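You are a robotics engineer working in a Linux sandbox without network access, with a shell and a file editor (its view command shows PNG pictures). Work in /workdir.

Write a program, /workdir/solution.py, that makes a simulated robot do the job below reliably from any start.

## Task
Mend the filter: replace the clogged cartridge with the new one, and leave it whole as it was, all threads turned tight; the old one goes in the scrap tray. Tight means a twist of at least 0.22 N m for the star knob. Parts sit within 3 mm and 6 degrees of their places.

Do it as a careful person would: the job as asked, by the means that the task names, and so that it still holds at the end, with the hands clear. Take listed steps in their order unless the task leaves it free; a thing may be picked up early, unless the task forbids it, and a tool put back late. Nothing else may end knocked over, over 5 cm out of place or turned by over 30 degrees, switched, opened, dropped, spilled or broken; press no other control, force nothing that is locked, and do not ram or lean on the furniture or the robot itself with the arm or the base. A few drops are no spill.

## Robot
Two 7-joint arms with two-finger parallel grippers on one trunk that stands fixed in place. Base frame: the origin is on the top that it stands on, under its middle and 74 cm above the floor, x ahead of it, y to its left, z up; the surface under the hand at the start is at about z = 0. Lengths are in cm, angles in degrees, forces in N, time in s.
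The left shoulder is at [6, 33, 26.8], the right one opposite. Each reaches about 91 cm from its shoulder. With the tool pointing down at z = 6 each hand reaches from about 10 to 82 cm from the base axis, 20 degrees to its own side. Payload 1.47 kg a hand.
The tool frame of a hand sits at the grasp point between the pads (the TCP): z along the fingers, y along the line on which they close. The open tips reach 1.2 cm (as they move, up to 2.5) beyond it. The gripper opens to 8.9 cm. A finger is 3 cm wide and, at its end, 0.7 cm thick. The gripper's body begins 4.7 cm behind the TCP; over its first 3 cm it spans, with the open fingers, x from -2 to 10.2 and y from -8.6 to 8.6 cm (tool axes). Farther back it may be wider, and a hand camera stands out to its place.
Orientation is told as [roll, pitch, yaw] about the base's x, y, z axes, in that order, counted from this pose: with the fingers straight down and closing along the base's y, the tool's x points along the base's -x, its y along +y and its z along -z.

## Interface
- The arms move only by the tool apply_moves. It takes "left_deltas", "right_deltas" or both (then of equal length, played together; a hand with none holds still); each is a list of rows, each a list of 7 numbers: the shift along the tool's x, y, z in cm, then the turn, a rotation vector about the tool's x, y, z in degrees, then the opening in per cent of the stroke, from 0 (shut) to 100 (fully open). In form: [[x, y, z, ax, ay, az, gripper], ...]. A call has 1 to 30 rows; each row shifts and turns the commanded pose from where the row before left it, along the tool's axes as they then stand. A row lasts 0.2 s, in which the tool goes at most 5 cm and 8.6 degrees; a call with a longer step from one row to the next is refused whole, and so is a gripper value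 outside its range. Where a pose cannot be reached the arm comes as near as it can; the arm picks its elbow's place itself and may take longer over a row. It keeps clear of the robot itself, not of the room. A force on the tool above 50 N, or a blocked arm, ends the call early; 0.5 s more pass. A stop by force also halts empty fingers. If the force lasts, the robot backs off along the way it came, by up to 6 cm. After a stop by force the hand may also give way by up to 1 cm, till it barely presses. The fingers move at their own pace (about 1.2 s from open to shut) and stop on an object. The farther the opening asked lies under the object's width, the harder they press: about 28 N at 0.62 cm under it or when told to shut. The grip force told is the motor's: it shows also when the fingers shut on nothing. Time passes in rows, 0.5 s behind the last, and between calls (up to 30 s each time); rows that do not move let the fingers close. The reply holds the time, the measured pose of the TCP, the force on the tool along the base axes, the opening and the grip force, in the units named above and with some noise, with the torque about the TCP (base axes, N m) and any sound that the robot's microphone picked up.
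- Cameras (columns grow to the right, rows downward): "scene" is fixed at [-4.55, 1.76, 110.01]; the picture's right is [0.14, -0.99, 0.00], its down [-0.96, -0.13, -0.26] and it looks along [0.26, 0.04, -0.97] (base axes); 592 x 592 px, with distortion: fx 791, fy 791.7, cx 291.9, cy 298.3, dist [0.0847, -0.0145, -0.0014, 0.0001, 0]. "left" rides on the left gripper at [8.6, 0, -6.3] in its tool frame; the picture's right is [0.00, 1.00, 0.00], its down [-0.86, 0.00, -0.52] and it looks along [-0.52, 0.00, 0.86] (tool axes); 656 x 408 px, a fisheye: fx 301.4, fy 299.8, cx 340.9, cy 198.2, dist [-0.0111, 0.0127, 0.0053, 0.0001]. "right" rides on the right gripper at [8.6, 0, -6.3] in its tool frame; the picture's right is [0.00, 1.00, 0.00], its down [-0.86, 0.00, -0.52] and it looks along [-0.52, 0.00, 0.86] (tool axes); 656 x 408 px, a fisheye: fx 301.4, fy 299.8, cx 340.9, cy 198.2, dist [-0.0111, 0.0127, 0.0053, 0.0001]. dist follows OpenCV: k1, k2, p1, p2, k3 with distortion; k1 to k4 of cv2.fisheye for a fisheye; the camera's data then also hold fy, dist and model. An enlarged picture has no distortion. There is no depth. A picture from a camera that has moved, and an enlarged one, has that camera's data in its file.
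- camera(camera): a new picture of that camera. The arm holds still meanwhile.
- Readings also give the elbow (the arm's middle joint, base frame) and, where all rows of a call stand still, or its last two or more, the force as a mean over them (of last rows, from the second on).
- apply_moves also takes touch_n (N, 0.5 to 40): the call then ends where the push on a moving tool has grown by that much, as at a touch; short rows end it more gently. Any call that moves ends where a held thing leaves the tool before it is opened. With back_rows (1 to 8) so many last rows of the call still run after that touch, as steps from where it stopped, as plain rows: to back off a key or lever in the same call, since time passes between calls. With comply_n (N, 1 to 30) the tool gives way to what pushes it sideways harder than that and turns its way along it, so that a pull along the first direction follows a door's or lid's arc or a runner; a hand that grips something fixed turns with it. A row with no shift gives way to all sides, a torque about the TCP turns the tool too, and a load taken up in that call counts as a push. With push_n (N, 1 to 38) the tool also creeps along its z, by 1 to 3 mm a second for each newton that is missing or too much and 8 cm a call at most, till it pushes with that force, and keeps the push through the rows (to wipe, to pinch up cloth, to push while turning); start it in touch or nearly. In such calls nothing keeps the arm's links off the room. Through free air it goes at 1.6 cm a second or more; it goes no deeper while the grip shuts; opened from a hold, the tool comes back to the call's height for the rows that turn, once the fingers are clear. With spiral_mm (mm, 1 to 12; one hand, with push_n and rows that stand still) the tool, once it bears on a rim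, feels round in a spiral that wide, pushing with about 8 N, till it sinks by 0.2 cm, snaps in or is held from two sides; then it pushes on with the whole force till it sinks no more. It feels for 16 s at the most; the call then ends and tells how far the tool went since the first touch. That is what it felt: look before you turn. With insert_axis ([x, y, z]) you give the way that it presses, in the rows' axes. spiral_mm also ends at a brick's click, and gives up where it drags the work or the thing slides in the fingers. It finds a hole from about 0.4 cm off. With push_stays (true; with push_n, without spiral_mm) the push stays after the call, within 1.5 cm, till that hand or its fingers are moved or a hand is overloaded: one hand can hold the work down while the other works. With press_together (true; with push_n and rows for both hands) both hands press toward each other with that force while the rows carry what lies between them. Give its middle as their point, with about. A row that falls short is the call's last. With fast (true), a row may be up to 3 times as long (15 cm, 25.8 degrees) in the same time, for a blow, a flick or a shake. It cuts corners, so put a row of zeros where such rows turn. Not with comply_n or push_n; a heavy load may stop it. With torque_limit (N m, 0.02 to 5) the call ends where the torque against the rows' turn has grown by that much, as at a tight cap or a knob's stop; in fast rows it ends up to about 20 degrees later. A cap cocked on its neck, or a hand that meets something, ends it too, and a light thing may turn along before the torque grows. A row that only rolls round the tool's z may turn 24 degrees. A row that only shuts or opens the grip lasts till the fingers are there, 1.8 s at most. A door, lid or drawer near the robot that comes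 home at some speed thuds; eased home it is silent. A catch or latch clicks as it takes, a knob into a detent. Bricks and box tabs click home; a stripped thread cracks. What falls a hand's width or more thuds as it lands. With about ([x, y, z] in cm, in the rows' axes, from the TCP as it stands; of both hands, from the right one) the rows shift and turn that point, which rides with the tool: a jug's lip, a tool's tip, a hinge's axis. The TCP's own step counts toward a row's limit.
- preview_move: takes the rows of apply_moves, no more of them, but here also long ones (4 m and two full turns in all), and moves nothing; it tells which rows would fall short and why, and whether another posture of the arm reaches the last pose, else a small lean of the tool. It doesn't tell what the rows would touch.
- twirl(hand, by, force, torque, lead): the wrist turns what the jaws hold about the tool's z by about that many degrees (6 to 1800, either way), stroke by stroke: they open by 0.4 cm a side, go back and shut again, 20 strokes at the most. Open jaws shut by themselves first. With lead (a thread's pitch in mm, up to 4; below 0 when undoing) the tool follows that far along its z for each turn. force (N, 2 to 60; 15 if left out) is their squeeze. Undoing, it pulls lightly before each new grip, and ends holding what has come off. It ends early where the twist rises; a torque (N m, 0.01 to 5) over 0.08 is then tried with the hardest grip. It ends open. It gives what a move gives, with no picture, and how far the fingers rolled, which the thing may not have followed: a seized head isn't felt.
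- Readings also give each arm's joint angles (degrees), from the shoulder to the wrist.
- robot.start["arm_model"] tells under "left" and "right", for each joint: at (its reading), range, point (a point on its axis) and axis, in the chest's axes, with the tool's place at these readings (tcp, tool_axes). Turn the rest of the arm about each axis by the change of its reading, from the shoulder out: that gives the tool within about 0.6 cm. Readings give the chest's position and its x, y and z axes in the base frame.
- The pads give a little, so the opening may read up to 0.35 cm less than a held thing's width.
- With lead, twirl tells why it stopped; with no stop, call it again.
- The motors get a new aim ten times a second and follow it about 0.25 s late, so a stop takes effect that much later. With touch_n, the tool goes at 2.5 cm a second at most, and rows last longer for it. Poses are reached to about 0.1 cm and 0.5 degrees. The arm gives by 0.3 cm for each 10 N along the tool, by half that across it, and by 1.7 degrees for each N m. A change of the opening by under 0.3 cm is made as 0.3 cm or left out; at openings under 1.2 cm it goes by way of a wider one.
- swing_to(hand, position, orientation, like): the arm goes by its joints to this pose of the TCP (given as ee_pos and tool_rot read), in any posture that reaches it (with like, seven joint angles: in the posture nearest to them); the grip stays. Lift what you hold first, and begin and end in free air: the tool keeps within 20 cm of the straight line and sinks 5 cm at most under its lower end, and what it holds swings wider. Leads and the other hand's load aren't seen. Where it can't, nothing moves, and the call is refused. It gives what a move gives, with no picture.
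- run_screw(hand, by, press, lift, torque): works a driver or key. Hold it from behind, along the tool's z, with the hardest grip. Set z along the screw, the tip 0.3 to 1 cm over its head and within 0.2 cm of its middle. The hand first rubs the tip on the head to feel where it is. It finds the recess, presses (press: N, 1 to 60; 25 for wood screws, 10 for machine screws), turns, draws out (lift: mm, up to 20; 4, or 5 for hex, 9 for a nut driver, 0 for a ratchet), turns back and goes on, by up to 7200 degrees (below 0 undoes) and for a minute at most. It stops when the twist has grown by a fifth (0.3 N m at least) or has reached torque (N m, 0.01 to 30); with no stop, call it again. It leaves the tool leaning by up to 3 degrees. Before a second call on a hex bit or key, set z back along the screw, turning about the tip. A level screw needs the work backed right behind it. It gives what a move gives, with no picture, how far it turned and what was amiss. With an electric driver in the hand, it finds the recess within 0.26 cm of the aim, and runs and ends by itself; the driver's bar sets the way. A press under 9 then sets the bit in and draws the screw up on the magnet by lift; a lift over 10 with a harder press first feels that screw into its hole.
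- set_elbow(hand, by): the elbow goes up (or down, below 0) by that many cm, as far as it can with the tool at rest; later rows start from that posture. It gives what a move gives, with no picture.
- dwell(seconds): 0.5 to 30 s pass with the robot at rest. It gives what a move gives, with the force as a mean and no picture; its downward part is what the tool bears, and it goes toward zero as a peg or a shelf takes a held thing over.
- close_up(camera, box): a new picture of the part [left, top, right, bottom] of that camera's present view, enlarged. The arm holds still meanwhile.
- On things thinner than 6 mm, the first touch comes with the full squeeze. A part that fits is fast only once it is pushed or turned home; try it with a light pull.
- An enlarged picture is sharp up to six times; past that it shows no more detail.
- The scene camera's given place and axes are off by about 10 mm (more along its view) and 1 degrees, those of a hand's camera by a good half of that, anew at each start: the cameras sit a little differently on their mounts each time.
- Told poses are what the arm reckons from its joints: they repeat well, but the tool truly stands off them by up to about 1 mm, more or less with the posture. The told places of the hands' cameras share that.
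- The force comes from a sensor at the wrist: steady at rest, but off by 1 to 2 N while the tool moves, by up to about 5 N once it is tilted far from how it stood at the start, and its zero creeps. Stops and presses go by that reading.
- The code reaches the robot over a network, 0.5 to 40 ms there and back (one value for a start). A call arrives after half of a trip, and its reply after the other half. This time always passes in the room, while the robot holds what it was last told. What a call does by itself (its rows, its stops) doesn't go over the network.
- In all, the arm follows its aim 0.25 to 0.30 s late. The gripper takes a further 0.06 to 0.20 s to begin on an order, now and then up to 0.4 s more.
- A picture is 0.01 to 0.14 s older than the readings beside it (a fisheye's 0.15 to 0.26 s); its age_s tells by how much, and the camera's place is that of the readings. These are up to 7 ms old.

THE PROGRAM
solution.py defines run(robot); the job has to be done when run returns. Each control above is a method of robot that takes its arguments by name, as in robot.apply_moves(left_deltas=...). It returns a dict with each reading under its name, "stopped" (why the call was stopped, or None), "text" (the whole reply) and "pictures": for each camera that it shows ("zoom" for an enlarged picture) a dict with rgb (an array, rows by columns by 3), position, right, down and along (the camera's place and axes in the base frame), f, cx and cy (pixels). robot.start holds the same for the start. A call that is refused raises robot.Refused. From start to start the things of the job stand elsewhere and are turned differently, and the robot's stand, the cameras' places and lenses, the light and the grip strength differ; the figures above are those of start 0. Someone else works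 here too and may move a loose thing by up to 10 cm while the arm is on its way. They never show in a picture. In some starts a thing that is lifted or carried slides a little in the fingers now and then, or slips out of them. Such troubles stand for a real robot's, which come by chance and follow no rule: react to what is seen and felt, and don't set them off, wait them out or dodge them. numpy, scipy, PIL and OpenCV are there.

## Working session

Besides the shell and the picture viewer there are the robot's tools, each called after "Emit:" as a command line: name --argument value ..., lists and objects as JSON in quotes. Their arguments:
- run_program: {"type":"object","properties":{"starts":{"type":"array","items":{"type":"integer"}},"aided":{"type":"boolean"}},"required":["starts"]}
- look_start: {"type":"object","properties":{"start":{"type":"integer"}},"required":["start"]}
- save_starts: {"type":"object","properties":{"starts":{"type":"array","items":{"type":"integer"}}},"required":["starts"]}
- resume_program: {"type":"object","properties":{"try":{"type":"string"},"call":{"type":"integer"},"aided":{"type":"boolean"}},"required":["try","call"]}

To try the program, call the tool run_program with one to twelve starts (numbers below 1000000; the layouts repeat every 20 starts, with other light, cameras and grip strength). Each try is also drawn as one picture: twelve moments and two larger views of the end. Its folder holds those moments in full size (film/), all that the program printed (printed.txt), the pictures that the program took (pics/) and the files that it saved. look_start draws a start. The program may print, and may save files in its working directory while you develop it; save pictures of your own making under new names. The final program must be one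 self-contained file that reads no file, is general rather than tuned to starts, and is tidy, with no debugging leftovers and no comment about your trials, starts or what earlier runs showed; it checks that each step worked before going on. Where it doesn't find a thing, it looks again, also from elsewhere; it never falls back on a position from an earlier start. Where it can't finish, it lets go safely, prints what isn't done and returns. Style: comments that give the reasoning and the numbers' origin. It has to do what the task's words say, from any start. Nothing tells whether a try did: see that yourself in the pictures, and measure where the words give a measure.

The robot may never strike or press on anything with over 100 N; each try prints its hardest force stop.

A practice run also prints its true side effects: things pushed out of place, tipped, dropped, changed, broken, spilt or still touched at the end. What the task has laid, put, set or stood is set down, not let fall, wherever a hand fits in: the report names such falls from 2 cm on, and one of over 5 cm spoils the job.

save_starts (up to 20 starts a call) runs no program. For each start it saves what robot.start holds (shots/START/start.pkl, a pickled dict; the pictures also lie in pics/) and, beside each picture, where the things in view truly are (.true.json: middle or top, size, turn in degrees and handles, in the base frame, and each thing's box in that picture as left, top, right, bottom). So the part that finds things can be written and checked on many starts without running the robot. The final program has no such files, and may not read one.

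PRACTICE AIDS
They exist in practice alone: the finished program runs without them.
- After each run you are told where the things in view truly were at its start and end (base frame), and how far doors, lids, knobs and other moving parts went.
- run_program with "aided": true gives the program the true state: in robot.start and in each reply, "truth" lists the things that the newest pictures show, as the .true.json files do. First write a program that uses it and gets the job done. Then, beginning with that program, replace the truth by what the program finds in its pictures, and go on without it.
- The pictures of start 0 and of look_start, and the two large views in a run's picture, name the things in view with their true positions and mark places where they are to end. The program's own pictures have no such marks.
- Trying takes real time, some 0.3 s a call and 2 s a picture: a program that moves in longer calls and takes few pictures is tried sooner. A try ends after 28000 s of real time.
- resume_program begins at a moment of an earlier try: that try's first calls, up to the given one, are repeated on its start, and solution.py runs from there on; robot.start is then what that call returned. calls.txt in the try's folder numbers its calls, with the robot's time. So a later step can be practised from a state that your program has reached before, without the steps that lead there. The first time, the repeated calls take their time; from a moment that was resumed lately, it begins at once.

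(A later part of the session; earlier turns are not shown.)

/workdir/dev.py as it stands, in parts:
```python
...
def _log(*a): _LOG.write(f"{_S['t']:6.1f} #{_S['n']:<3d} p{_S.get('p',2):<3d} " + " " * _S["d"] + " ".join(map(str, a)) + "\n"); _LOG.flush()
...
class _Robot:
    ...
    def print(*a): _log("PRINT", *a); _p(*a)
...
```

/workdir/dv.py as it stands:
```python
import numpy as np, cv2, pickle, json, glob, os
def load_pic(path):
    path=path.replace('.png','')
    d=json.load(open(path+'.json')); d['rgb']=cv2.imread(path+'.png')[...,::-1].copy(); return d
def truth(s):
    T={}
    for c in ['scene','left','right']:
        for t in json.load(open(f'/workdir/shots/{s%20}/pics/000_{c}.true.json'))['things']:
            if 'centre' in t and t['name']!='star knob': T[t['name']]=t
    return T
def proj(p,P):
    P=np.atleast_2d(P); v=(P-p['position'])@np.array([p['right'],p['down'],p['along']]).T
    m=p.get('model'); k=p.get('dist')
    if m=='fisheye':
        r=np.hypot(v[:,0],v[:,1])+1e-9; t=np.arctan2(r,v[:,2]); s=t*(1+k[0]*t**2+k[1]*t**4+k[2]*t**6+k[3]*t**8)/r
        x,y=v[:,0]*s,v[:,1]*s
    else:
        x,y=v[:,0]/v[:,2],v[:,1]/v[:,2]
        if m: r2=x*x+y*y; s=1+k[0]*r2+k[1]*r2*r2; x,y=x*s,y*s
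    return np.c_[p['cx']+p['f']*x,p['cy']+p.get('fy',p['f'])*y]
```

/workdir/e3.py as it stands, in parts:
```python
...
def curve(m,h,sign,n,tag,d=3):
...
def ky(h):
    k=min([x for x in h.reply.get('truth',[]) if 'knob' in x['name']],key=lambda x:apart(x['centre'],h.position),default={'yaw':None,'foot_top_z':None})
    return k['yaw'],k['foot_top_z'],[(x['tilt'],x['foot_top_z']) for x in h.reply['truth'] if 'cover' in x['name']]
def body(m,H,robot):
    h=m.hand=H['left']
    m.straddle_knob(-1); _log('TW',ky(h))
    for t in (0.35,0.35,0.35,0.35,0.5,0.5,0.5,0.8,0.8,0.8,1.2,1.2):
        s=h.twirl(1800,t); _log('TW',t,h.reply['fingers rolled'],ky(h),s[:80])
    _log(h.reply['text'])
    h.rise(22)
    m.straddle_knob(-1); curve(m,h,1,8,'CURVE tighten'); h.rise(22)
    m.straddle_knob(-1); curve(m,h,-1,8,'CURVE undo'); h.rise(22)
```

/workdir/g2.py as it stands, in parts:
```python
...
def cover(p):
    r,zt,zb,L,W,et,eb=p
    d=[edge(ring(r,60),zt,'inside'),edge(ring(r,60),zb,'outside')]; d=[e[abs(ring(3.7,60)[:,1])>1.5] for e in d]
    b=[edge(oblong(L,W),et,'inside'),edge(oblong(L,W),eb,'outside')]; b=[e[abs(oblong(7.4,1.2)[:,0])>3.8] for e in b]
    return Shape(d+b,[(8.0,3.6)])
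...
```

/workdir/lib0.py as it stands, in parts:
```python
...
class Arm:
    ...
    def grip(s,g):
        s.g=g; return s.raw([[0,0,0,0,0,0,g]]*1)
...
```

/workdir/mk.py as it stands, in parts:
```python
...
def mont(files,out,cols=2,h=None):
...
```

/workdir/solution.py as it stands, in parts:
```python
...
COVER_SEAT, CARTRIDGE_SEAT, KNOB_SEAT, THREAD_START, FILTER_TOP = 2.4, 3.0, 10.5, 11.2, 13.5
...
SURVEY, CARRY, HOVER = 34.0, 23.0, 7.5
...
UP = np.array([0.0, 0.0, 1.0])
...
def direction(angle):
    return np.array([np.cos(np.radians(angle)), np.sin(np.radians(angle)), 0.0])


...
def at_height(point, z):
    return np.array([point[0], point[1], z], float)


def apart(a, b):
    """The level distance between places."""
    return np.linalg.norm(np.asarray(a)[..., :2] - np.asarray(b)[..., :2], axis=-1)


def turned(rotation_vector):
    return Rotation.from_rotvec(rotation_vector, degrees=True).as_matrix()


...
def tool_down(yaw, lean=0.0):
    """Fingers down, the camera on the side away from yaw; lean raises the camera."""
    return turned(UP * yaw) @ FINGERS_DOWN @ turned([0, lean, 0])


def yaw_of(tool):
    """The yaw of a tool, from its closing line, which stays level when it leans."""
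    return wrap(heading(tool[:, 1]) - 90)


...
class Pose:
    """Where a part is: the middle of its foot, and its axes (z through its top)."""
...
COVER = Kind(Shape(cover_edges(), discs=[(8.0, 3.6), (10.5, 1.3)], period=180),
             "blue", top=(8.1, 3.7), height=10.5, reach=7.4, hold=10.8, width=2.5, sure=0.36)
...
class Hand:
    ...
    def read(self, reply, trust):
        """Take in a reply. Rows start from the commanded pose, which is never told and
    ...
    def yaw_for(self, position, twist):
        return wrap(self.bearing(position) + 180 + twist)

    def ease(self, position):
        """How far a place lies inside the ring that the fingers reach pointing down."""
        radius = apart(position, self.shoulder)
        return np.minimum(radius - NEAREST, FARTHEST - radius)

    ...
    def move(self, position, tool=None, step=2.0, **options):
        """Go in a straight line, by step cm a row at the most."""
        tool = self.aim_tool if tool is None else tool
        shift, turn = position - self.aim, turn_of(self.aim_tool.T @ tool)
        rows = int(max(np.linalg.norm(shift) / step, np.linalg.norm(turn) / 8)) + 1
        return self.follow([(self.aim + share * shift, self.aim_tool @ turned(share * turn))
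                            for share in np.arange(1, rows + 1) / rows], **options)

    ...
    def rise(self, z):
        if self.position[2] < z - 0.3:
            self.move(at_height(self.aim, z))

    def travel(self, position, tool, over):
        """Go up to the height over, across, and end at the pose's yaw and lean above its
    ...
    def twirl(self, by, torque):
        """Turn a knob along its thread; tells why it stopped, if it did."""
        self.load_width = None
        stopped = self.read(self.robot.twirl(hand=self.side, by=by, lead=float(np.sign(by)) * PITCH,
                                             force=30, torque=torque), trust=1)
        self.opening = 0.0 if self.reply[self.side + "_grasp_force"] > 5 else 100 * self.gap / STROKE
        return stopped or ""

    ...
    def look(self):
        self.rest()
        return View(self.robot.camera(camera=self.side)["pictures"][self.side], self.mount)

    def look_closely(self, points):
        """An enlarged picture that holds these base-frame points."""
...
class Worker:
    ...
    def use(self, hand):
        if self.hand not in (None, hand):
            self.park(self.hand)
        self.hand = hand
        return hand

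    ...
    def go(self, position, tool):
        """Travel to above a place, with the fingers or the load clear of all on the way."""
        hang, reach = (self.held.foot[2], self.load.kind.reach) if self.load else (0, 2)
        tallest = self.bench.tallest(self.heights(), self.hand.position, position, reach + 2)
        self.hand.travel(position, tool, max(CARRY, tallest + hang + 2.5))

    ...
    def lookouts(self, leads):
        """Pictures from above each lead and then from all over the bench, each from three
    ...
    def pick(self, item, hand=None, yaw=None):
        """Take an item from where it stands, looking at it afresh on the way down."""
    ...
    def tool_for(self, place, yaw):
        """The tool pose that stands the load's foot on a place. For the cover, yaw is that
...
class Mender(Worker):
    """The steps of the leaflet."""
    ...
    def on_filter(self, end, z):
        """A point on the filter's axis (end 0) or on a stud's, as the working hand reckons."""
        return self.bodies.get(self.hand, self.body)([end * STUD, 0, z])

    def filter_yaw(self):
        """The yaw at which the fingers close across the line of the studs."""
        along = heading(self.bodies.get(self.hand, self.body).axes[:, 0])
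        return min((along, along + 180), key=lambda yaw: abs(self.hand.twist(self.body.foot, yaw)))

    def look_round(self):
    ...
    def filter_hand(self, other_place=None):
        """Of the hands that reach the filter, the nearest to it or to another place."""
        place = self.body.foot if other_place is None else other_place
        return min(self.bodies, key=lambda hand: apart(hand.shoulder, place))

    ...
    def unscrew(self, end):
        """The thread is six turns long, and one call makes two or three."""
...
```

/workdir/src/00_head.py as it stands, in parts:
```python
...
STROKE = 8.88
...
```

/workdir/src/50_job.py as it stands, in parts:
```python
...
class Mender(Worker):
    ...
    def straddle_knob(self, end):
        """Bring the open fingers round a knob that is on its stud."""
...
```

```bash
cd /workdir && grep -v "fit_standing\|twirl(\|feel_down" runs/018_start0/log.txt | cut -c1-620
```

```text
1622.0 #536 p3   TW (159.0, [10.5, 13.5], [(0, [2.4, 12.9])])
1635.0 #537 p3   TW 0.35 1.0 (153.0, [10.5, 13.5], [(0, [2.4, 12.9])]) the twist at the wrist rose to the torque asked for
1648.3 #538 p3   TW 0.35 7.0 (144.0, [10.5, 13.5], [(0, [2.4, 12.9])]) the twist at the wrist rose to the torque asked for
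1661.3 #539 p3   TW 0.35 0.0 (137.0, [10.5, 13.5], [(0, [2.4, 12.9])]) the twist at the wrist rose to the torque asked for
1674.3 #540 p3   TW 0.35 1.0 (132.0, [10.5, 13.5], [(0, [2.4, 12.9])]) the twist at the wrist rose to the torque asked for
1687.5 #541 p3   TW 0.5 1.0 (123.0, [10.5, 13.5], [(0, [2.4, 12.9])]) the twist at the wrist rose to the torque asked for
1700.5 #542 p3   TW 0.5 0.0 (116.0, [10.5, 13.5], [(0, [2.4, 12.9])]) the twist at the wrist rose to the torque asked for
1714.2 #543 p3   TW 0.5 6.0 (99.0, [10.5, 13.5], [(0, [2.4, 12.9])]) the twist at the wrist rose to the torque asked for
1788.1 #544 p3   TW 0.8 821.0 (90.0, [10.5, 13.5], [(0, [2.4, 12.9])]) 
1807.6 #545 p3   TW 0.8 94.0 (90.0, [10.5, 13.5], [(0, [2.4, 12.9])]) the twist at the wrist rose to the torque asked for
1860.7 #546 p3   TW 0.8 447.0 (92.0, [10.5, 13.5], [(0, [2.4, 12.9])]) the twist at the wrist rose to the torque asked for
1892.5 #547 p3   TW 1.2 248.0 (90.0, [10.5, 13.5], [(0, [2.4, 12.9])]) it turns too hard, or the strokes slip, at about 0.81 N m
1952.1 #548 p3   TW 1.2 790.0 (90.0, [10.5, 13.5], [(0, [2.4, 12.9])]) 
1952.1 #548 p3   time: 1952.1
left_ee_pos: [29.2, 18.15, 13.68]
left_tool_rot: [0.3, -0.9, -54.0]
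left_force: [-0.1, 0.0, 0.6]
left_mean force: [-0.77, -0.97, 0.84]
left_ft_torque: [0.0, -0.02, 0.04]
left_finger_gap: 4.93
left_grasp_force: 0.0
left_joint angles: [72.7, -42.7, -41.5, 161.4, -32.6, 56.8, -175.5]
left_elbow: [4.28, 50.21, 51.0]
right_ee_pos: [14.34, -63.94, 38.0]
right_tool_rot: [0.0, -0.1, 105.0]
right_force: [0.7, -1.4, 0.6]
right_mean force: [0.78, -1.4, 0.51]
right_ft_torque: [0.19, 0.08, 0.01]
right_finger_gap: 7.33
right_grasp_force: 0.0
right_joint angles: [-71.7, -29.4, -2.3, 119.3, -1.1, 90.1, 1.3]
right_elbow: [2.68, -23.8, 54.91]
chest position: [0.02, -0.01, 26.8]
chest axes: [[1.0, 0.0, 0.0], [0.0, 1.0, 0.0], [0.0, 0.0, 1.0]]
fingers rolled: 790.0
strokes: 5
2009.5 #598 p4   CURVE tighten [('open', ((0.05), (0.0))), ('shut', ((-0.0), (0.04)), 27.9), ((-2.5), (0.34), (0.02), 90.0), ((-5.7), (0.23), (0.04), 90.0), ((-8.8), (0.21), (0.06), 90.0), ((-11.9), (0.27), (0.12), 90.0), ((-14.7), (0.22), (0.06), 90.0), ((-17.7), (0.48), (0.05), 90.0), ((-20.6), (0.43), (0.12), 90.0), ((-23.6), (0.22), (0.11), 90.0)]
2067.2 #653 p5   CURVE undo [('open', ((0.04), (0.0))), ('shut', ((0.04), (0.08)), 27.6), ((2.7), (-0.15), (0.1), 91.0), ((5.7), (-0.07), (0.1), 91.0), ((8.5), (-0.03), (0.02), 92.0), ((11.9), (0.02), (0.07), 92.0), ((14.8), (-0.03), (0.07), 92.0), ((17.9), (-0.22), (0.08), 94.0), ((20.9), (-0.0), (0.09), 96.0), ((23.9), (0.04), (0.08), 99.0)]
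2070.6 #656 p5   END cpu 2.434619396
```

```bash
cd /workdir && sed -n 108,120p runs/014_start0/calls.txt; ./lg runs/014_start0 150 | sed -n 1,40p; python - <<'E'
s=open('e3.py').read()
s=s[:s.index('def body')]
s+='''
def body(m,H,robot):
    h=m.hand=H['left']; h.opening=100*5/STROKE
    h.read(robot.dwell(seconds=0.5),trust=1); h.look(); _log('TW',ky(h))
    curve(m,h,-1,8,'CURVE undo')
    for i in range(3):
        s=h.twirl(-180,0.8); _log('TW undo',h.reply['fingers rolled'],ky(h),s[:80])
    for t in (0.05,0.05,0.15,0.35,0.35,0.35,0.5,0.5):
        s=h.twirl(1800,t); _log('TW',t,h.reply['fingers rolled'],ky(h),s[:80])
    for t in (0.8,0.8,0.8):
        s=h.twirl(30,t); _log('TW by30',t,h.reply['fingers rolled'],h.reply['strokes'],ky(h),s[:80])
'''
open('e4.py','w').write(s)
E
python mkres.py 014_start0 115 e4.py
```

```text
108 195.5 s apply_moves
109 196.3 s apply_moves
110 197.6 s apply_moves
111 198.6 s apply_moves
112 199.6 s dwell
113 199.6 s close_up
114 203.4 s apply_moves
115 204.4 s apply_moves
116 273.6 s twirl
117 339.0 s twirl
118 385.8 s twirl
119 387.3 s apply_moves
120 393.9 s apply_movessed: can't read /workdir/runs/runs/014_start0/log.txt: No such file or directory
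```

Emit:
resume_program --try "014_start0" --call 115 --aided true

```text
start 0: the program ran to its end; ended at 494 s after 59 calls; force stops 0; side effects: none; picture: runs/019_start0/film.png
truly, at the start (base frame, cm): cartridge middle [34.2, 32.8, 3.2], turned 28.0 degrees; filter cover middle [29.0, 12.0, 7.7], turned -90.0 degrees; star knob middle [29.0, 18.2, 12.0], turned -90.0 degrees; star knob middle [29.0, 5.8, 12.0], turned -90.0 degrees; clogged cartridge middle [29.0, 12.0, 6.2], turned -90.0 degrees; scrap tray top [21.6, -13.9, 0.4], turned -72.0 degrees; leaflet middle [54.5, 0.7, 13.3], turned -73.0 degrees; scrap tray middle [21.6, -13.9, 1.5], turned -72.0 degrees
truly, at the end (base frame, cm): cartridge middle [34.2, 32.8, 3.2], turned 28.0 degrees; filter cover middle [29.0, 12.0, 7.7], turned -90.0 degrees; star knob middle [29.0, 18.2, 12.0], turned -138.0 degrees; star knob middle [29.0, 5.8, 12.0], turned -90.0 degrees; clogged cartridge middle [29.0, 12.0, 6.2], turned -90.0 degrees; scrap tray top [21.6, -13.9, 0.4], turned -72.0 degrees; leaflet middle [54.5, 0.7, 13.3], turned -73.0 degrees; scrap tray middle [21.6, -13.9, 1.5], turned -72.0 degrees; white strainer block middle [25.5, -80.5, 0.7], turned -90.0 degrees
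```

```bash
cd /workdir && grep -v "fit_standing\|twirl(\|feel_down" runs/019_start0/log.txt | cut -c1-620
```

```text
 206.4 #118 p3   TW (-90.0, [10.5, 13.5], [(0, [2.4, 12.9])])
 246.3 #158 p3   CURVE undo [('open', ((0.0), (0.0))), ('shut', ((0.01), (0.0)), 27.4), ((2.8), (-0.02), (0.0), -87.0), ((5.7), (-0.03), (0.0), -84.0), ((8.5), (-0.03), (0.0), -81.0), ((11.8), (-0.03), (0.0), -78.0), ((14.7), (-0.02), (0.0), -75.0), ((17.6), (-0.03), (0.0), -72.0), ((20.8), (-0.03), (0.0), -69.0), ((23.6), (-0.02), (0.0), -66.0)]
 259.1 #161 p3   TW undo -180.0 (114.0, [10.6, 13.6], [(0, [2.4, 12.9])]) 
 279.2 #162 p3   TW undo -180.0 (-66.0, [10.6, 13.6], [(0, [2.4, 12.9])]) 
 299.6 #163 p3   TW undo -180.0 (115.0, [10.7, 13.7], [(0, [2.4, 12.9])]) 
 322.5 #164 p3   TW 0.05 231.0 (-116.0, [10.6, 13.6], [(0, [2.4, 12.9])]) the twist at the wrist rose to the torque asked for
 354.3 #165 p3   TW 0.05 309.0 (-94.0, [10.5, 13.5], [(0, [2.4, 12.9])]) the twist at the wrist rose to the torque asked for
 367.4 #166 p3   TW 0.15 1.0 (-104.0, [10.5, 13.5], [(0, [2.4, 12.9])]) the twist at the wrist rose to the torque asked for
 380.6 #167 p3   TW 0.35 10.0 (-116.0, [10.5, 13.5], [(0, [2.4, 12.9])]) the twist at the wrist rose to the torque asked for
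 394.1 #168 p3   TW 0.35 10.0 (-125.0, [10.5, 13.5], [(0, [2.4, 12.9])]) the twist at the wrist rose to the torque asked for
 407.5 #169 p3   TW 0.35 1.0 (-125.0, [10.5, 13.5], [(0, [2.4, 12.9])]) the twist at the wrist rose to the torque asked for
 431.7 #170 p3   TW 0.5 42.0 (-135.0, [10.5, 13.5], [(0, [2.4, 12.9])]) the twist at the wrist rose to the torque asked for
 474.3 #171 p3   TW 0.5 362.0 (-137.0, [10.5, 13.5], [(0, [2.4, 12.9])]) the twist at the wrist rose to the torque asked for
 480.8 #172 p3   TW by30 0.8 30.0 1 (-138.0, [10.5, 13.5], [(0, [2.4, 12.9])]) 
 487.4 #173 p3   TW by30 0.8 30.0 1 (-138.0, [10.5, 13.5], [(0, [2.4, 12.9])]) 
 493.8 #174 p3   TW by30 0.8 30.0 1 (-138.0, [10.5, 13.5], [(0, [2.4, 12.9])]) 
 493.8 #174 p3   END cpu 1.052733307
```

```bash
cd /workdir && python - <<'E'
s=open('e3.py').read()
s=s[:s.index('def body')]
s+='''
def body(m,H,robot):
    h=m.hand=H['left']; h.opening=100*5/STROKE
    s=h.twirl(-720,0.8); _log('TW undo',h.reply['fingers rolled'],ky(h),s[:80]); h.grip(5)
    h.rise(22); m.straddle_knob(1); _log('TW',ky(h))
    for i in range(10):
        s=h.twirl(30,0.05); _log('TW 0.05',h.reply['fingers rolled'],ky(h),s[:80])
        if s: break
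    for t in (0.05,0.15,0.35,0.35):
        s=h.twirl(1800,t); _log('TW',t,h.reply['fingers rolled'],ky(h),s[:80])
    h.rise(22); m.straddle_knob(-1); _log('TW',ky(h))
    for t in (0.05,0.05,0.05,0.15,0.15,0.35,0.35,0.35,0.5,0.5):
        s=h.twirl(1800,t); _log('TW',t,h.reply['fingers rolled'],ky(h),s[:80])
'''
open('e5.py','w').write(s)
E
python mkres.py 014_start0 163 e5.py; cat lg
```

```text
#!/bin/bash
# compact log view: lg RUN_DIR
sed 's/fit_standing(\([a-z]*\), P[^)]*)/fs \1/; s/tilt 0.0 //g; s/feel_down/fd/; s/ rolled $//; s/fit_held() -> (P[^)]*, \([0-9.]*\))/fh \1/; s/ -> None//; s/   */  /g' /workdir/runs/$1/log.txt | cut -c1-${2:-170}
```

Emit:
resume_program --try "019_start0" --call 163 --aided true

```text
start 0: the program ran to its end; ended at 717 s after 48 calls; force stops 0; side effects: none; picture: runs/020_start0/film.png
truly, at the start (base frame, cm): cartridge middle [34.2, 32.8, 3.2], turned 28.0 degrees; filter cover middle [29.0, 12.0, 7.7], turned -90.0 degrees; star knob middle [29.0, 18.2, 12.0], turned -90.0 degrees; star knob middle [29.0, 5.8, 12.0], turned -90.0 degrees; clogged cartridge middle [29.0, 12.0, 6.2], turned -90.0 degrees; scrap tray top [21.6, -13.9, 0.4], turned -72.0 degrees; leaflet middle [54.5, 0.7, 13.3], turned -73.0 degrees; scrap tray middle [21.6, -13.9, 1.5], turned -72.0 degrees
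truly, at the end (base frame, cm): cartridge middle [34.2, 32.8, 3.2], turned 28.0 degrees; filter cover middle [29.0, 12.0, 7.7], turned -90.0 degrees; star knob middle [29.0, 18.2, 12.0], turned 14.0 degrees; star knob middle [29.0, 5.8, 12.0], turned 164.0 degrees; clogged cartridge middle [29.0, 12.0, 6.2], turned -90.0 degrees; scrap tray top [21.6, -13.9, 0.4], turned -72.0 degrees; leaflet middle [54.5, 0.7, 13.3], turned -73.0 degrees; scrap tray middle [21.6, -13.9, 1.5], turned -72.0 degrees; white strainer block middle [25.5, -80.5, 0.7], turned -90.0 degrees
```

```bash
cd /workdir && grep -v "fit_standing\|twirl(\|feel_down" runs/020_start0/log.txt | cut -c1-620
```

```text
 363.8 #164 p2   TW undo -720.0 (116.0, [10.9, 13.9], [(0, [2.4, 12.9])]) 
 387.0 #178 p3   TW (-90.0, [10.5, 13.5], [(0, [2.4, 12.9])])
 402.2 #179 p3   TW 0.05 30.0 (-120.0, [10.5, 13.5], [(0, [2.4, 13.0])]) 
 409.3 #180 p3   TW 0.05 30.0 (-150.0, [10.5, 13.5], [(1, [2.3, 13.0])]) 
 422.4 #181 p3   TW 0.05 1.0 (-161.0, [10.5, 13.5], [(1, [2.4, 13.0])]) the twist at the wrist rose to the torque asked for
 435.6 #182 p3   TW 0.05 1.0 (-165.0, [10.5, 13.5], [(1, [2.3, 13.0])]) the twist at the wrist rose to the torque asked for
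 449.0 #183 p3   TW 0.15 1.0 (-176.0, [10.5, 13.5], [(1, [2.4, 13.0])]) the twist at the wrist rose to the torque asked for
 462.4 #184 p3   TW 0.35 10.0 (167.0, [10.5, 13.5], [(1, [2.3, 13.0])]) the twist at the wrist rose to the torque asked for
 484.6 #185 p3   TW 0.35 1.0 (164.0, [10.5, 13.5], [(1, [2.3, 13.1])]) the twist at the wrist rose to the torque asked for
 505.1 #201 p4   TW (116.0, [10.9, 13.9], [(1, [2.3, 13.1])])
 567.9 #202 p4   TW 0.05 870.0 (-35.0, [10.6, 13.6], [(1, [2.3, 13.1])]) 
 590.8 #203 p4   TW 0.05 17.0 (-55.0, [10.6, 13.6], [(1, [2.3, 13.0])]) the twist at the wrist rose to the torque asked for
 603.7 #204 p4   TW 0.05 1.0 (-61.0, [10.6, 13.6], [(1, [2.3, 13.0])]) the twist at the wrist rose to the torque asked for
 622.4 #205 p4   TW 0.15 69.0 (-142.0, [10.6, 13.6], [(1, [2.4, 13.0])]) the twist at the wrist rose to the torque asked for
 635.7 #206 p4   TW 0.15 10.0 (-161.0, [10.6, 13.6], [(1, [2.4, 13.0])]) the twist at the wrist rose to the torque asked for
 664.5 #207 p4   TW 0.35 122.0 (54.0, [10.5, 13.6], [(0, [2.4, 13.0])]) the twist at the wrist rose to the torque asked for
 677.5 #208 p4   TW 0.35 1.0 (48.0, [10.5, 13.5], [(0, [2.4, 13.0])]) the twist at the wrist rose to the torque asked for
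 690.5 #209 p4   TW 0.35 1.0 (42.0, [10.5, 13.5], [(0, [2.4, 13.0])]) the twist at the wrist rose to the torque asked for
 704.1 #210 p4   TW 0.5 0.0 (25.0, [10.5, 13.5], [(0, [2.4, 13.0])]) the twist at the wrist rose to the torque asked for
 717.3 #211 p4   TW 0.5 1.0 (14.0, [10.5, 13.5], [(0, [2.4, 13.0])]) the twist at the wrist rose to the torque asked for
 717.3 #211 p4   END cpu 1.636473476
```

```bash
cd /workdir && cat dl.py dv.py mk.py; for s in 4 7 9; do ./lg 014_start$s 170 | grep -A22 "left the tool" | head -30; ls runs/014_start$s/pics/*.png | tail -40 | xargs -n1 basename | tr '\n' ' '; echo; done
```

```text
import glob,time
for f in sorted(glob.glob('/workdir/src/[0-3]*.py')): exec(open(f).read())
from dv import *
from mk import mont
def overlay(view,shape,pose,gamma=0.6,im=None,col=(0,0,255)):
    if im is None: im=(255*(view.rgb/255.)**gamma).astype(np.uint8)[...,::-1].copy()
    px,n,seen=shape.outline(view,pose)
    for p in px[seen]: cv2.circle(im,(int(round(p[0]*16)),int(round(p[1]*16))),20,col,-1,cv2.LINE_AA,4)
    return im
RUNS=sorted(glob.glob('/workdir/runs/01[12]_start*'),key=lambda r:int(r.split('start')[1]))
def snum(r): return int(r.split('start')[1])
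import numpy as np, cv2, pickle, json, glob, os
def load_pic(path):
    path=path.replace('.png','')
    d=json.load(open(path+'.json')); d['rgb']=cv2.imread(path+'.png')[...,::-1].copy(); return d
def truth(s):
    T={}
    for c in ['scene','left','right']:
        for t in json.load(open(f'/workdir/shots/{s%20}/pics/000_{c}.true.json'))['things']:
            if 'centre' in t and t['name']!='star knob': T[t['name']]=t
    return T
def proj(p,P):
    P=np.atleast_2d(P); v=(P-p['position'])@np.array([p['right'],p['down'],p['along']]).T
    m=p.get('model'); k=p.get('dist')
    if m=='fisheye':
        r=np.hypot(v[:,0],v[:,1])+1e-9; t=np.arctan2(r,v[:,2]); s=t*(1+k[0]*t**2+k[1]*t**4+k[2]*t**6+k[3]*t**8)/r
        x,y=v[:,0]*s,v[:,1]*s
    else:
        x,y=v[:,0]/v[:,2],v[:,1]/v[:,2]
        if m: r2=x*x+y*y; s=1+k[0]*r2+k[1]*r2*r2; x,y=x*s,y*s
    return np.c_[p['cx']+p['f']*x,p['cy']+p.get('fy',p['f'])*y]
import sys,cv2,numpy as np
def mont(files,out,cols=2,h=None):
    ims=[cv2.imread(f) if isinstance(f,str) else f for f in files]
    if h: ims=[cv2.resize(i,(int(i.shape[1]*h/i.shape[0]),h),interpolation=cv2.INTER_AREA) for i in ims]
    H=max(i.shape[0] for i in ims);W=max(i.shape[1] for i in ims)
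    rows=(len(ims)+cols-1)//cols
    M=np.zeros((rows*H,cols*W,3),np.uint8)
    for k,i in enumerate(ims):
        i=i.copy()
        if isinstance(files[k],str): cv2.putText(i,files[k].split('/')[-1][:-4],(4,14),0,0.5,(0,255,255),1)
        M[k//cols*H:k//cols*H+i.shape[0],k%cols*W:k%cols*W+i.shape[1]]=i
    cv2.imwrite(out,M)
if __name__=='__main__':
    mont(sys.argv[3:],sys.argv[1],int(sys.argv[2]))
 394.6 #117 p27  STOP apply_moves stopped in row 27 (left hand): the held thing left the tool; the commanded pose is now the measured one
 394.6 #117 p27  SOUND heard: thud
 394.6 #117 p27  !! set_aside Slipped 
 397.4 #119 p27  search(star, ([32.75, -3.07, 22.97]))
 397.4 #119 p27  park(left)
 402.3 #121 p27  swing([14.27, 63.89, 38.0], tool(-105)) [14.31, 63.91, 38.03] gap 8.87
 411.1 #124 p27  elbow [14.5, -17.6, 28.5, 114.2, 8.3, 81.3, -7.7]
 413.3 #128 p29  fs dark -> (P[25.9, 24.48, 0.0] spin -1.4, 0.33) 
 414.7 #130 p30  fs dark -> (P[-9.02, 0.99, 0.0] spin -4.8, 0.29) 
 416.1 #132 p31  fs dark -> (P[-4.02, -8.61, 0.0] spin -4.2, 0.26) 
 424.1 #137 p33  fs dark -> (P[30.4, 24.82, 0.0] spin -0.3, 0.32) 
 425.5 #139 p34  fs dark -> (P[49.94, 10.04, -0.0] spin 17.0, 0.34) 
 426.9 #141 p35  fs dark -> (P[55.88, -32.68, 0.0] spin -32.5, 0.27) 
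 439.5 #144 p35  elbow [5.9, -19.0, 35.2, 114.0, 11.1, 81.9, 109.7]
 441.6 #148 p37  fs dark -> (P[27.18, 29.23, 0.0] spin -20.3, 0.34) 
 443.0 #150 p38  fs dark -> (P[30.26, 12.05, -0.0] spin 15.7, 0.38) 
 444.4 #152 p39  fs dark -> (P[49.75, 5.19, 0.0] spin -2.0, 0.35) 
 444.4 #152 p39  park(right)
 447.8 #153 p39  swing([14.27, -63.93, 38.0], tool(105)) [14.25, -63.94, 37.94] gap 8.87
 456.2 #155 p39  elbow [19.3, -25.6, 12.2, 122.5, 5.3, 82.6, -5.5]
 458.3 #159 p41  fs dark -> (P[25.63, 20.9, 0.0] spin -4.9, 0.37) 
 459.7 #161 p42  fs dark -> (P[36.83, 26.46, 0.0] spin -21.0, 0.51) 
 461.0 #163 p43  fs dark -> (P[24.52, 46.78, 0.0] spin -3.5, 0.24) 
263_zoom.png 265_zoom.png 267_zoom.png 273_left.png 278_right.png 280_zoom.png 282_zoom.png 284_zoom.png 287_right.png 289_zoom.png 291_zoom.png 293_zoom.png 299_right.png 301_zoom.png 303_zoom.png 305_zoom.png 309_right.png 311_zoom.png 313_zoom.png 315_zoom.png 319_right.png 321_zoom.png 324_zoom.png 326_zoom.png 330_right.png 332_zoom.png 334_zoom.png 336_zoom.png 339_right.png 341_zoom.png 343_zoom.png 345_zoom.png 349_right.png 351_zoom.png 353_zoom.png 355_zoom.png 359_right.png 361_zoom.png 363_zoom.png 365_zoom.png 
314_zoom.png 320_left.png 322_zoom.png 324_zoom.png 329_right.png 331_zoom.png 333_zoom.png 335_zoom.png 338_right.png 340_zoom.png 342_zoom.png 344_zoom.png 350_right.png 352_zoom.png 354_zoom.png 356_zoom.png 359_right.png 361_zoom.png 363_zoom.png 365_zoom.png 369_right.png 371_zoom.png 373_zoom.png 375_zoom.png 380_right.png 382_zoom.png 384_zoom.png 386_zoom.png 389_right.png 391_zoom.png 393_zoom.png 395_zoom.png 399_right.png 401_zoom.png 403_zoom.png 405_zoom.png 409_right.png 411_zoom.png 413_zoom.png 415_zoom.png 
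 857.2 #326 p62  STOP apply_moves stopped in row 5 (left hand): the held thing left the tool; the commanded pose is now the measured one
 857.2 #326 p62  !! fit_load Slipped 
 857.2 #326 p62  !! fit_part Slipped 
 859.9 #328 p62  search(cover, ([37.01, 47.94, 21.65]))
 887.4 #341 p65  elbow [3.4, -28.2, 24.0, 122.5, 11.3, 83.5, -11.3]
 889.5 #345 p67  fs blue -> (P[42.3, 34.43, 0.0] spin -70.6, 0.25) 
 896.8 #347 p67  elbow [9.0, -27.1, 20.1, 122.5, 8.9, 83.2, 110.7]
 910.8 #355 p70  fs blue -> (P[40.96, 34.58, 0.0] spin -88.0, 0.28) 
 919.6 #360 p72  fs blue -> (P[44.61, 35.26, 0.0] spin 117.7, 0.34) 
 926.6 #362 p72  elbow [46.6, 17.3, -33.3, 79.4, 9.5, 86.2, 114.0]
 940.9 #370 p75  fs blue -> (P[43.36, 33.48, 0.0] spin -172.7, 0.31) 
 950.0 #373 p75  elbow [6.9, -6.6, -29.9, 104.8, -3.2, 81.0, 2.6]
 957.6 #377 p76  elbow [-1.2, -6.3, -22.3, 105.1, -2.5, 80.7, 122.1]
 970.7 #382 p77  elbow [14.3, -7.2, -36.5, 104.8, -4.3, 81.1, -116.1]
 971.7 #384 p78  park(left)
 974.8 #385 p78  swing([14.27, 63.91, 38.0], tool(-105)) [14.3, 63.89, 38.01] gap 8.89
 982.2 #387 p78  elbow [16.5, -26.4, 14.6, 122.9, 6.3, 82.7, -6.3]
1001.9 #395 p80  elbow [-2.8, -29.6, 28.6, 122.3, 13.8, 84.5, 106.2]
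1003.9 #399 p82  fs blue -> (P[40.35, 28.72, 0.0] spin -163.4, 0.30) 
1005.4 #401 p83  fs blue -> (P[49.86, 59.01, 0.0] spin -100.7, 0.43) 
1005.4 #401 p83  pick(cover)
1005.4 #401 p83  park(right)
1008.8 #402 p83  swing([14.27, -63.91, 38.0], tool(105)) [14.22, -63.9, 37.97] gap 7.33
855_right.png 857_zoom.png 865_zoom.png 870_left.png 872_zoom.png 876_left.png 880_left.png 882_zoom.png 886_left.png 888_zoom.png 892_left.png 897_left.png 899_zoom.png 903_left.png 905_zoom.png 909_left.png 913_left.png 915_zoom.png 919_left.png 922_left.png 926_left.png 931_right.png 934_right.png 939_right.png 942_zoom.png 950_zoom.png 955_left.png 957_zoom.png 961_left.png 965_left.png 967_zoom.png 971_left.png 973_zoom.png 977_left.png 981_left.png 983_zoom.png 987_left.png 989_zoom.png 993_left.png 998_left.png 
```

```bash
cd /workdir && P(){ ls runs/$1/pics/*.png | sed -n "$2p"; }; python - <<'E'
import glob
from mk import mont
f=lambda r,i: sorted(glob.glob(f'runs/{r}/pics/*.png'))[i]
L=[f('014_start9',i) for i in (63,64,65,66,68,69)]
L+=[f('014_start4',i) for i in (27,31,35)]
mont(L,'v/a.png',3,h=330)
print(L)
E
./lg 014_start7 170 | grep -A3 "Slipped" | head
```

```text
['runs/014_start9/pics/313_zoom.png', 'runs/014_start9/pics/318_zoom.png', 'runs/014_start9/pics/327_zoom.png', 'runs/014_start9/pics/331_zoom.png', 'runs/014_start9/pics/343_zoom.png', 'runs/014_start9/pics/351_zoom.png', 'runs/014_start4/pics/132_zoom.png', 'runs/014_start4/pics/162_zoom.png', 'runs/014_start4/pics/171_zoom.png']
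 635.6 #165 p35  !! check_load Slipped 
 635.6 #165 p35  !! stand Slipped 
 635.6 #165 p35  !! set_aside Slipped 
 638.3 #167 p35  search(star, ([46.08, -9.1, 6.02]))
 638.3 #167 p35  park(left)
 644.7 #169 p35  swing([14.27, 63.9, 38.0], tool(-105)) [14.22, 63.88, 37.97] gap 8.88
```

View /workdir/v/a.png

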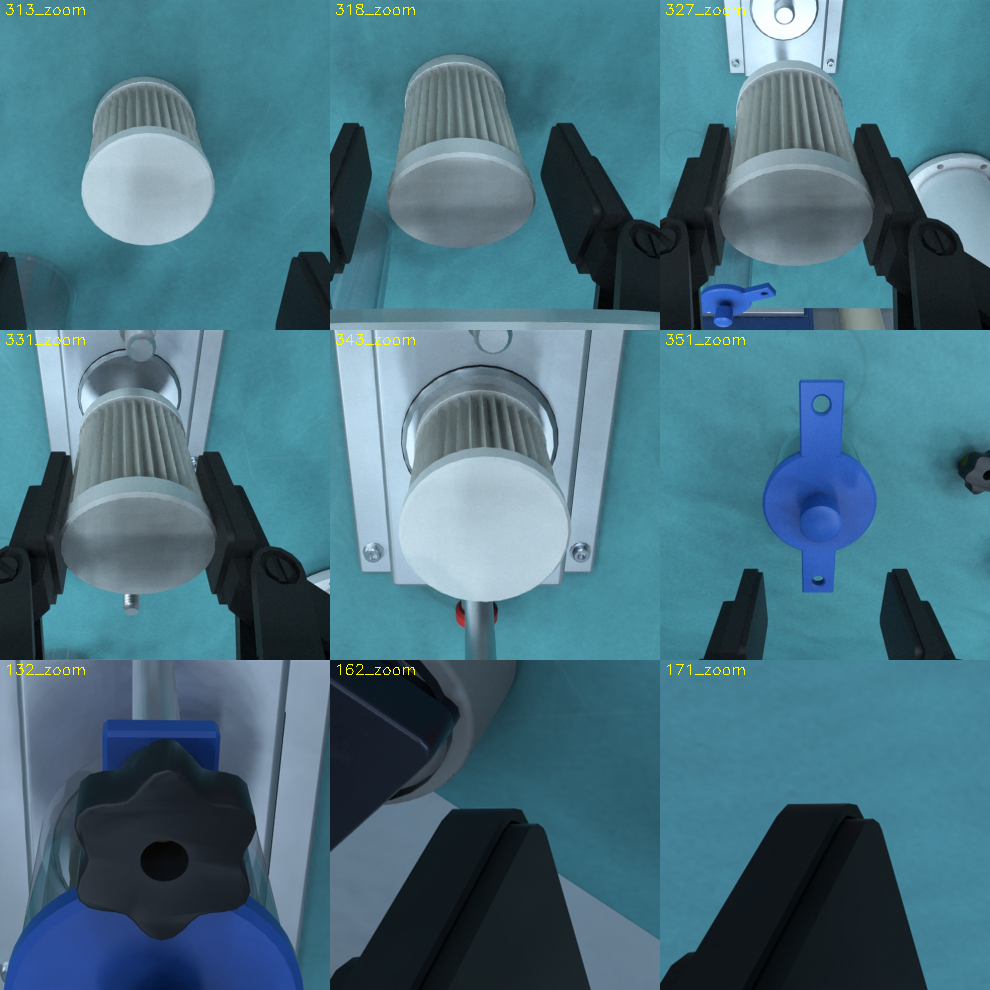

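```bash
cd /workdir && python - <<'E'
import glob
from mk import mont
def W(r,after,n): 
    L=[p for p in sorted(glob.glob(f'runs/{r}/pics/*.png')) if 'zoom' not in p and int(p.split('/')[-1][:3])>after]
    return L[:n]
L=W('014_start9',360,3)+W('014_start4',135,3)+W('014_start7',185,3)
mont(L,'v/a.png',3)
print(L)
E
```

```text
['runs/014_start9/pics/371_left.png', 'runs/014_start9/pics/374_left.png', 'runs/014_start9/pics/379_left.png', 'runs/014_start4/pics/156_right.png', 'runs/014_start4/pics/165_right.png', 'runs/014_start4/pics/177_right.png', 'runs/014_start7/pics/190_left.png', 'runs/014_start7/pics/207_right.png', 'runs/014_start7/pics/216_right.png']
```

View /workdir/v/a.png

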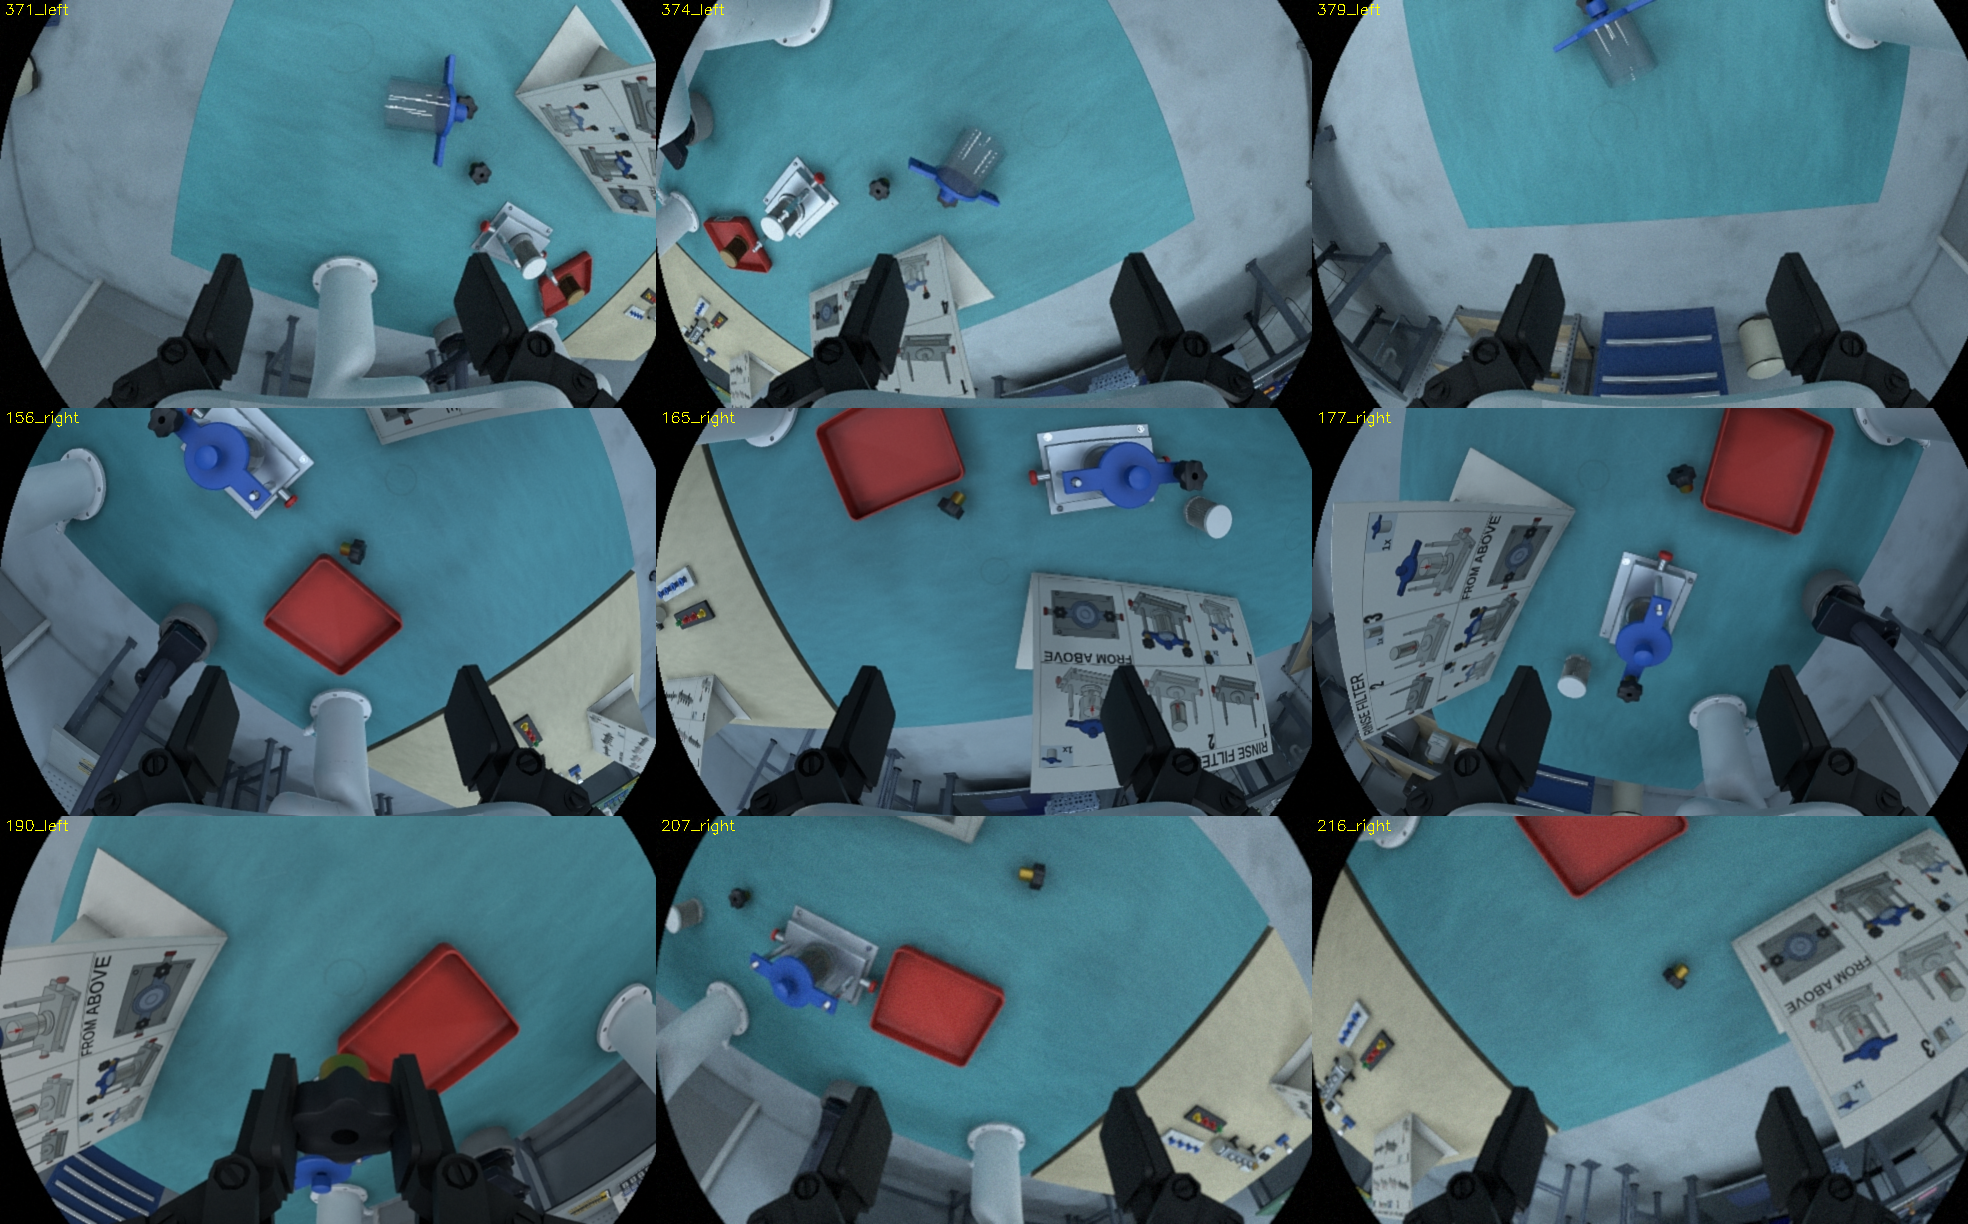

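```bash
cd /workdir && cat > d1.py <<'E'

def _run(robot):
    m=Mender(robot); m.look_round()
    rng=np.random.default_rng(int(abs(m.body.foot[0]*1000+m.body.foot[1]*77)))
    data=[]; names={m.cover:'filter cover',m.old:'clogged cartridge',m.new:'cartridge',m.knobs[1]:'star knob',m.knobs[-1]:'star knob'}
    def rec(view,it,kind):
        data.append(dict(pic=view.picture,mount=m.hand.mount,item=it.name,kind=kind,truth=m.hand.reply.get('truth'),near=np.array(where),tool=m.hand.tool,tcp=m.hand.position,body=(m.body.foot,m.body.axes)))
    def drop(it,k):
        nonlocal where
        h=m.hand; sg=np.sign(h.shoulder[1])
        place=at_height(h.shoulder+[30,42,36,48,30][k]*direction(sg*[70,55,35,15,5][k]),0)
        m.go(*m.tool_for(place,h.yaw_for(place,0)))
        lean=rng.uniform(-12,12)
        h.move(at_height(h.aim,rng.uniform(12,21)+(6 if it.kind is COVER else 0)),tool_down(yaw_of(h.tool),lean))
        m.load=h.load_width=None; h.opening=100; it.pose=None
        h.move(h.aim+direction(rng.uniform(0,360))*12,step=rng.uniform(1,2.5)); h.grip(STROKE)
        h.read(robot.dwell(seconds=3),trust=1)
        where=place
        for j,view in enumerate(m.lookouts([place])):
            robot.dwell(seconds=0.5)
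            r=robot.apply_moves(**{m.hand.side+'_deltas':[[0,0,0,0,0,0,m.hand.opening]]}); m.hand.reply=r
            c=[x for x in r.get('truth',[]) if x['name']==names[it] and 'centre' in x and x['centre'][2]<9 and all(apart(x['centre'],q)>1 for q in old)]
            if c:
                x=min(c,key=lambda x:apart(x['centre'],place)); where=np.array(x['centre']); _log('FELL',it.name,x)
            rec(view,it,'wide')
            s=it.kind.reach+3
            rec(m.hand.look_closely(where+np.array(list(product((-s,s),(-s,s),(-2,2))))),it,'zoom')
            if j==2: break
        old.append(where)
        h=m.hand
        if h.ease(where)>0 and apart(where,m.body.foot)>12:
            for tw in(-60,60):
                h.travel(where+UP*(12 if it.kind is COVER else 8),tool_down(h.yaw_for(where,tw)),CARRY); h.move(where+UP*(12 if it.kind is COVER else 8))
                s=it.kind.reach+1.5
                rec(h.look_closely(where+np.array(list(product((-s,s),(-s,s),(-2,2))))),it,'near')
        _pk.dump(data,open('data.pkl','wb'))
    where=None; old=[]
    def safe(f):
        try: f()
        except Slipped: m.load=None; m.hand.grip(STROKE); _log('slipped')
    safe(lambda:(m.unscrew(-1),drop(m.knobs[-1],0)))
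    safe(lambda:(m.unscrew(1),drop(m.knobs[1],1)))
    m.use(m.filter_hand())
    m.cover.pose = Pose(m.on_filter(0, COVER_SEAT), turned(UP * m.filter_yaw()))
    safe(lambda:(m.pick(m.cover,m.hand,m.filter_yaw()),drop(m.cover,2)))
    m.use(m.filter_hand()); m.old.pose = Pose(m.on_filter(0, CARTRIDGE_SEAT))
    safe(lambda:(m.pick(m.old,m.hand,m.filter_yaw()),drop(m.old,0)))
    safe(lambda:(m.pick(m.new),drop(m.new,1)))
E
cat src/*.py dev.py d1.py > solution.py
```

```text
(no output)
```

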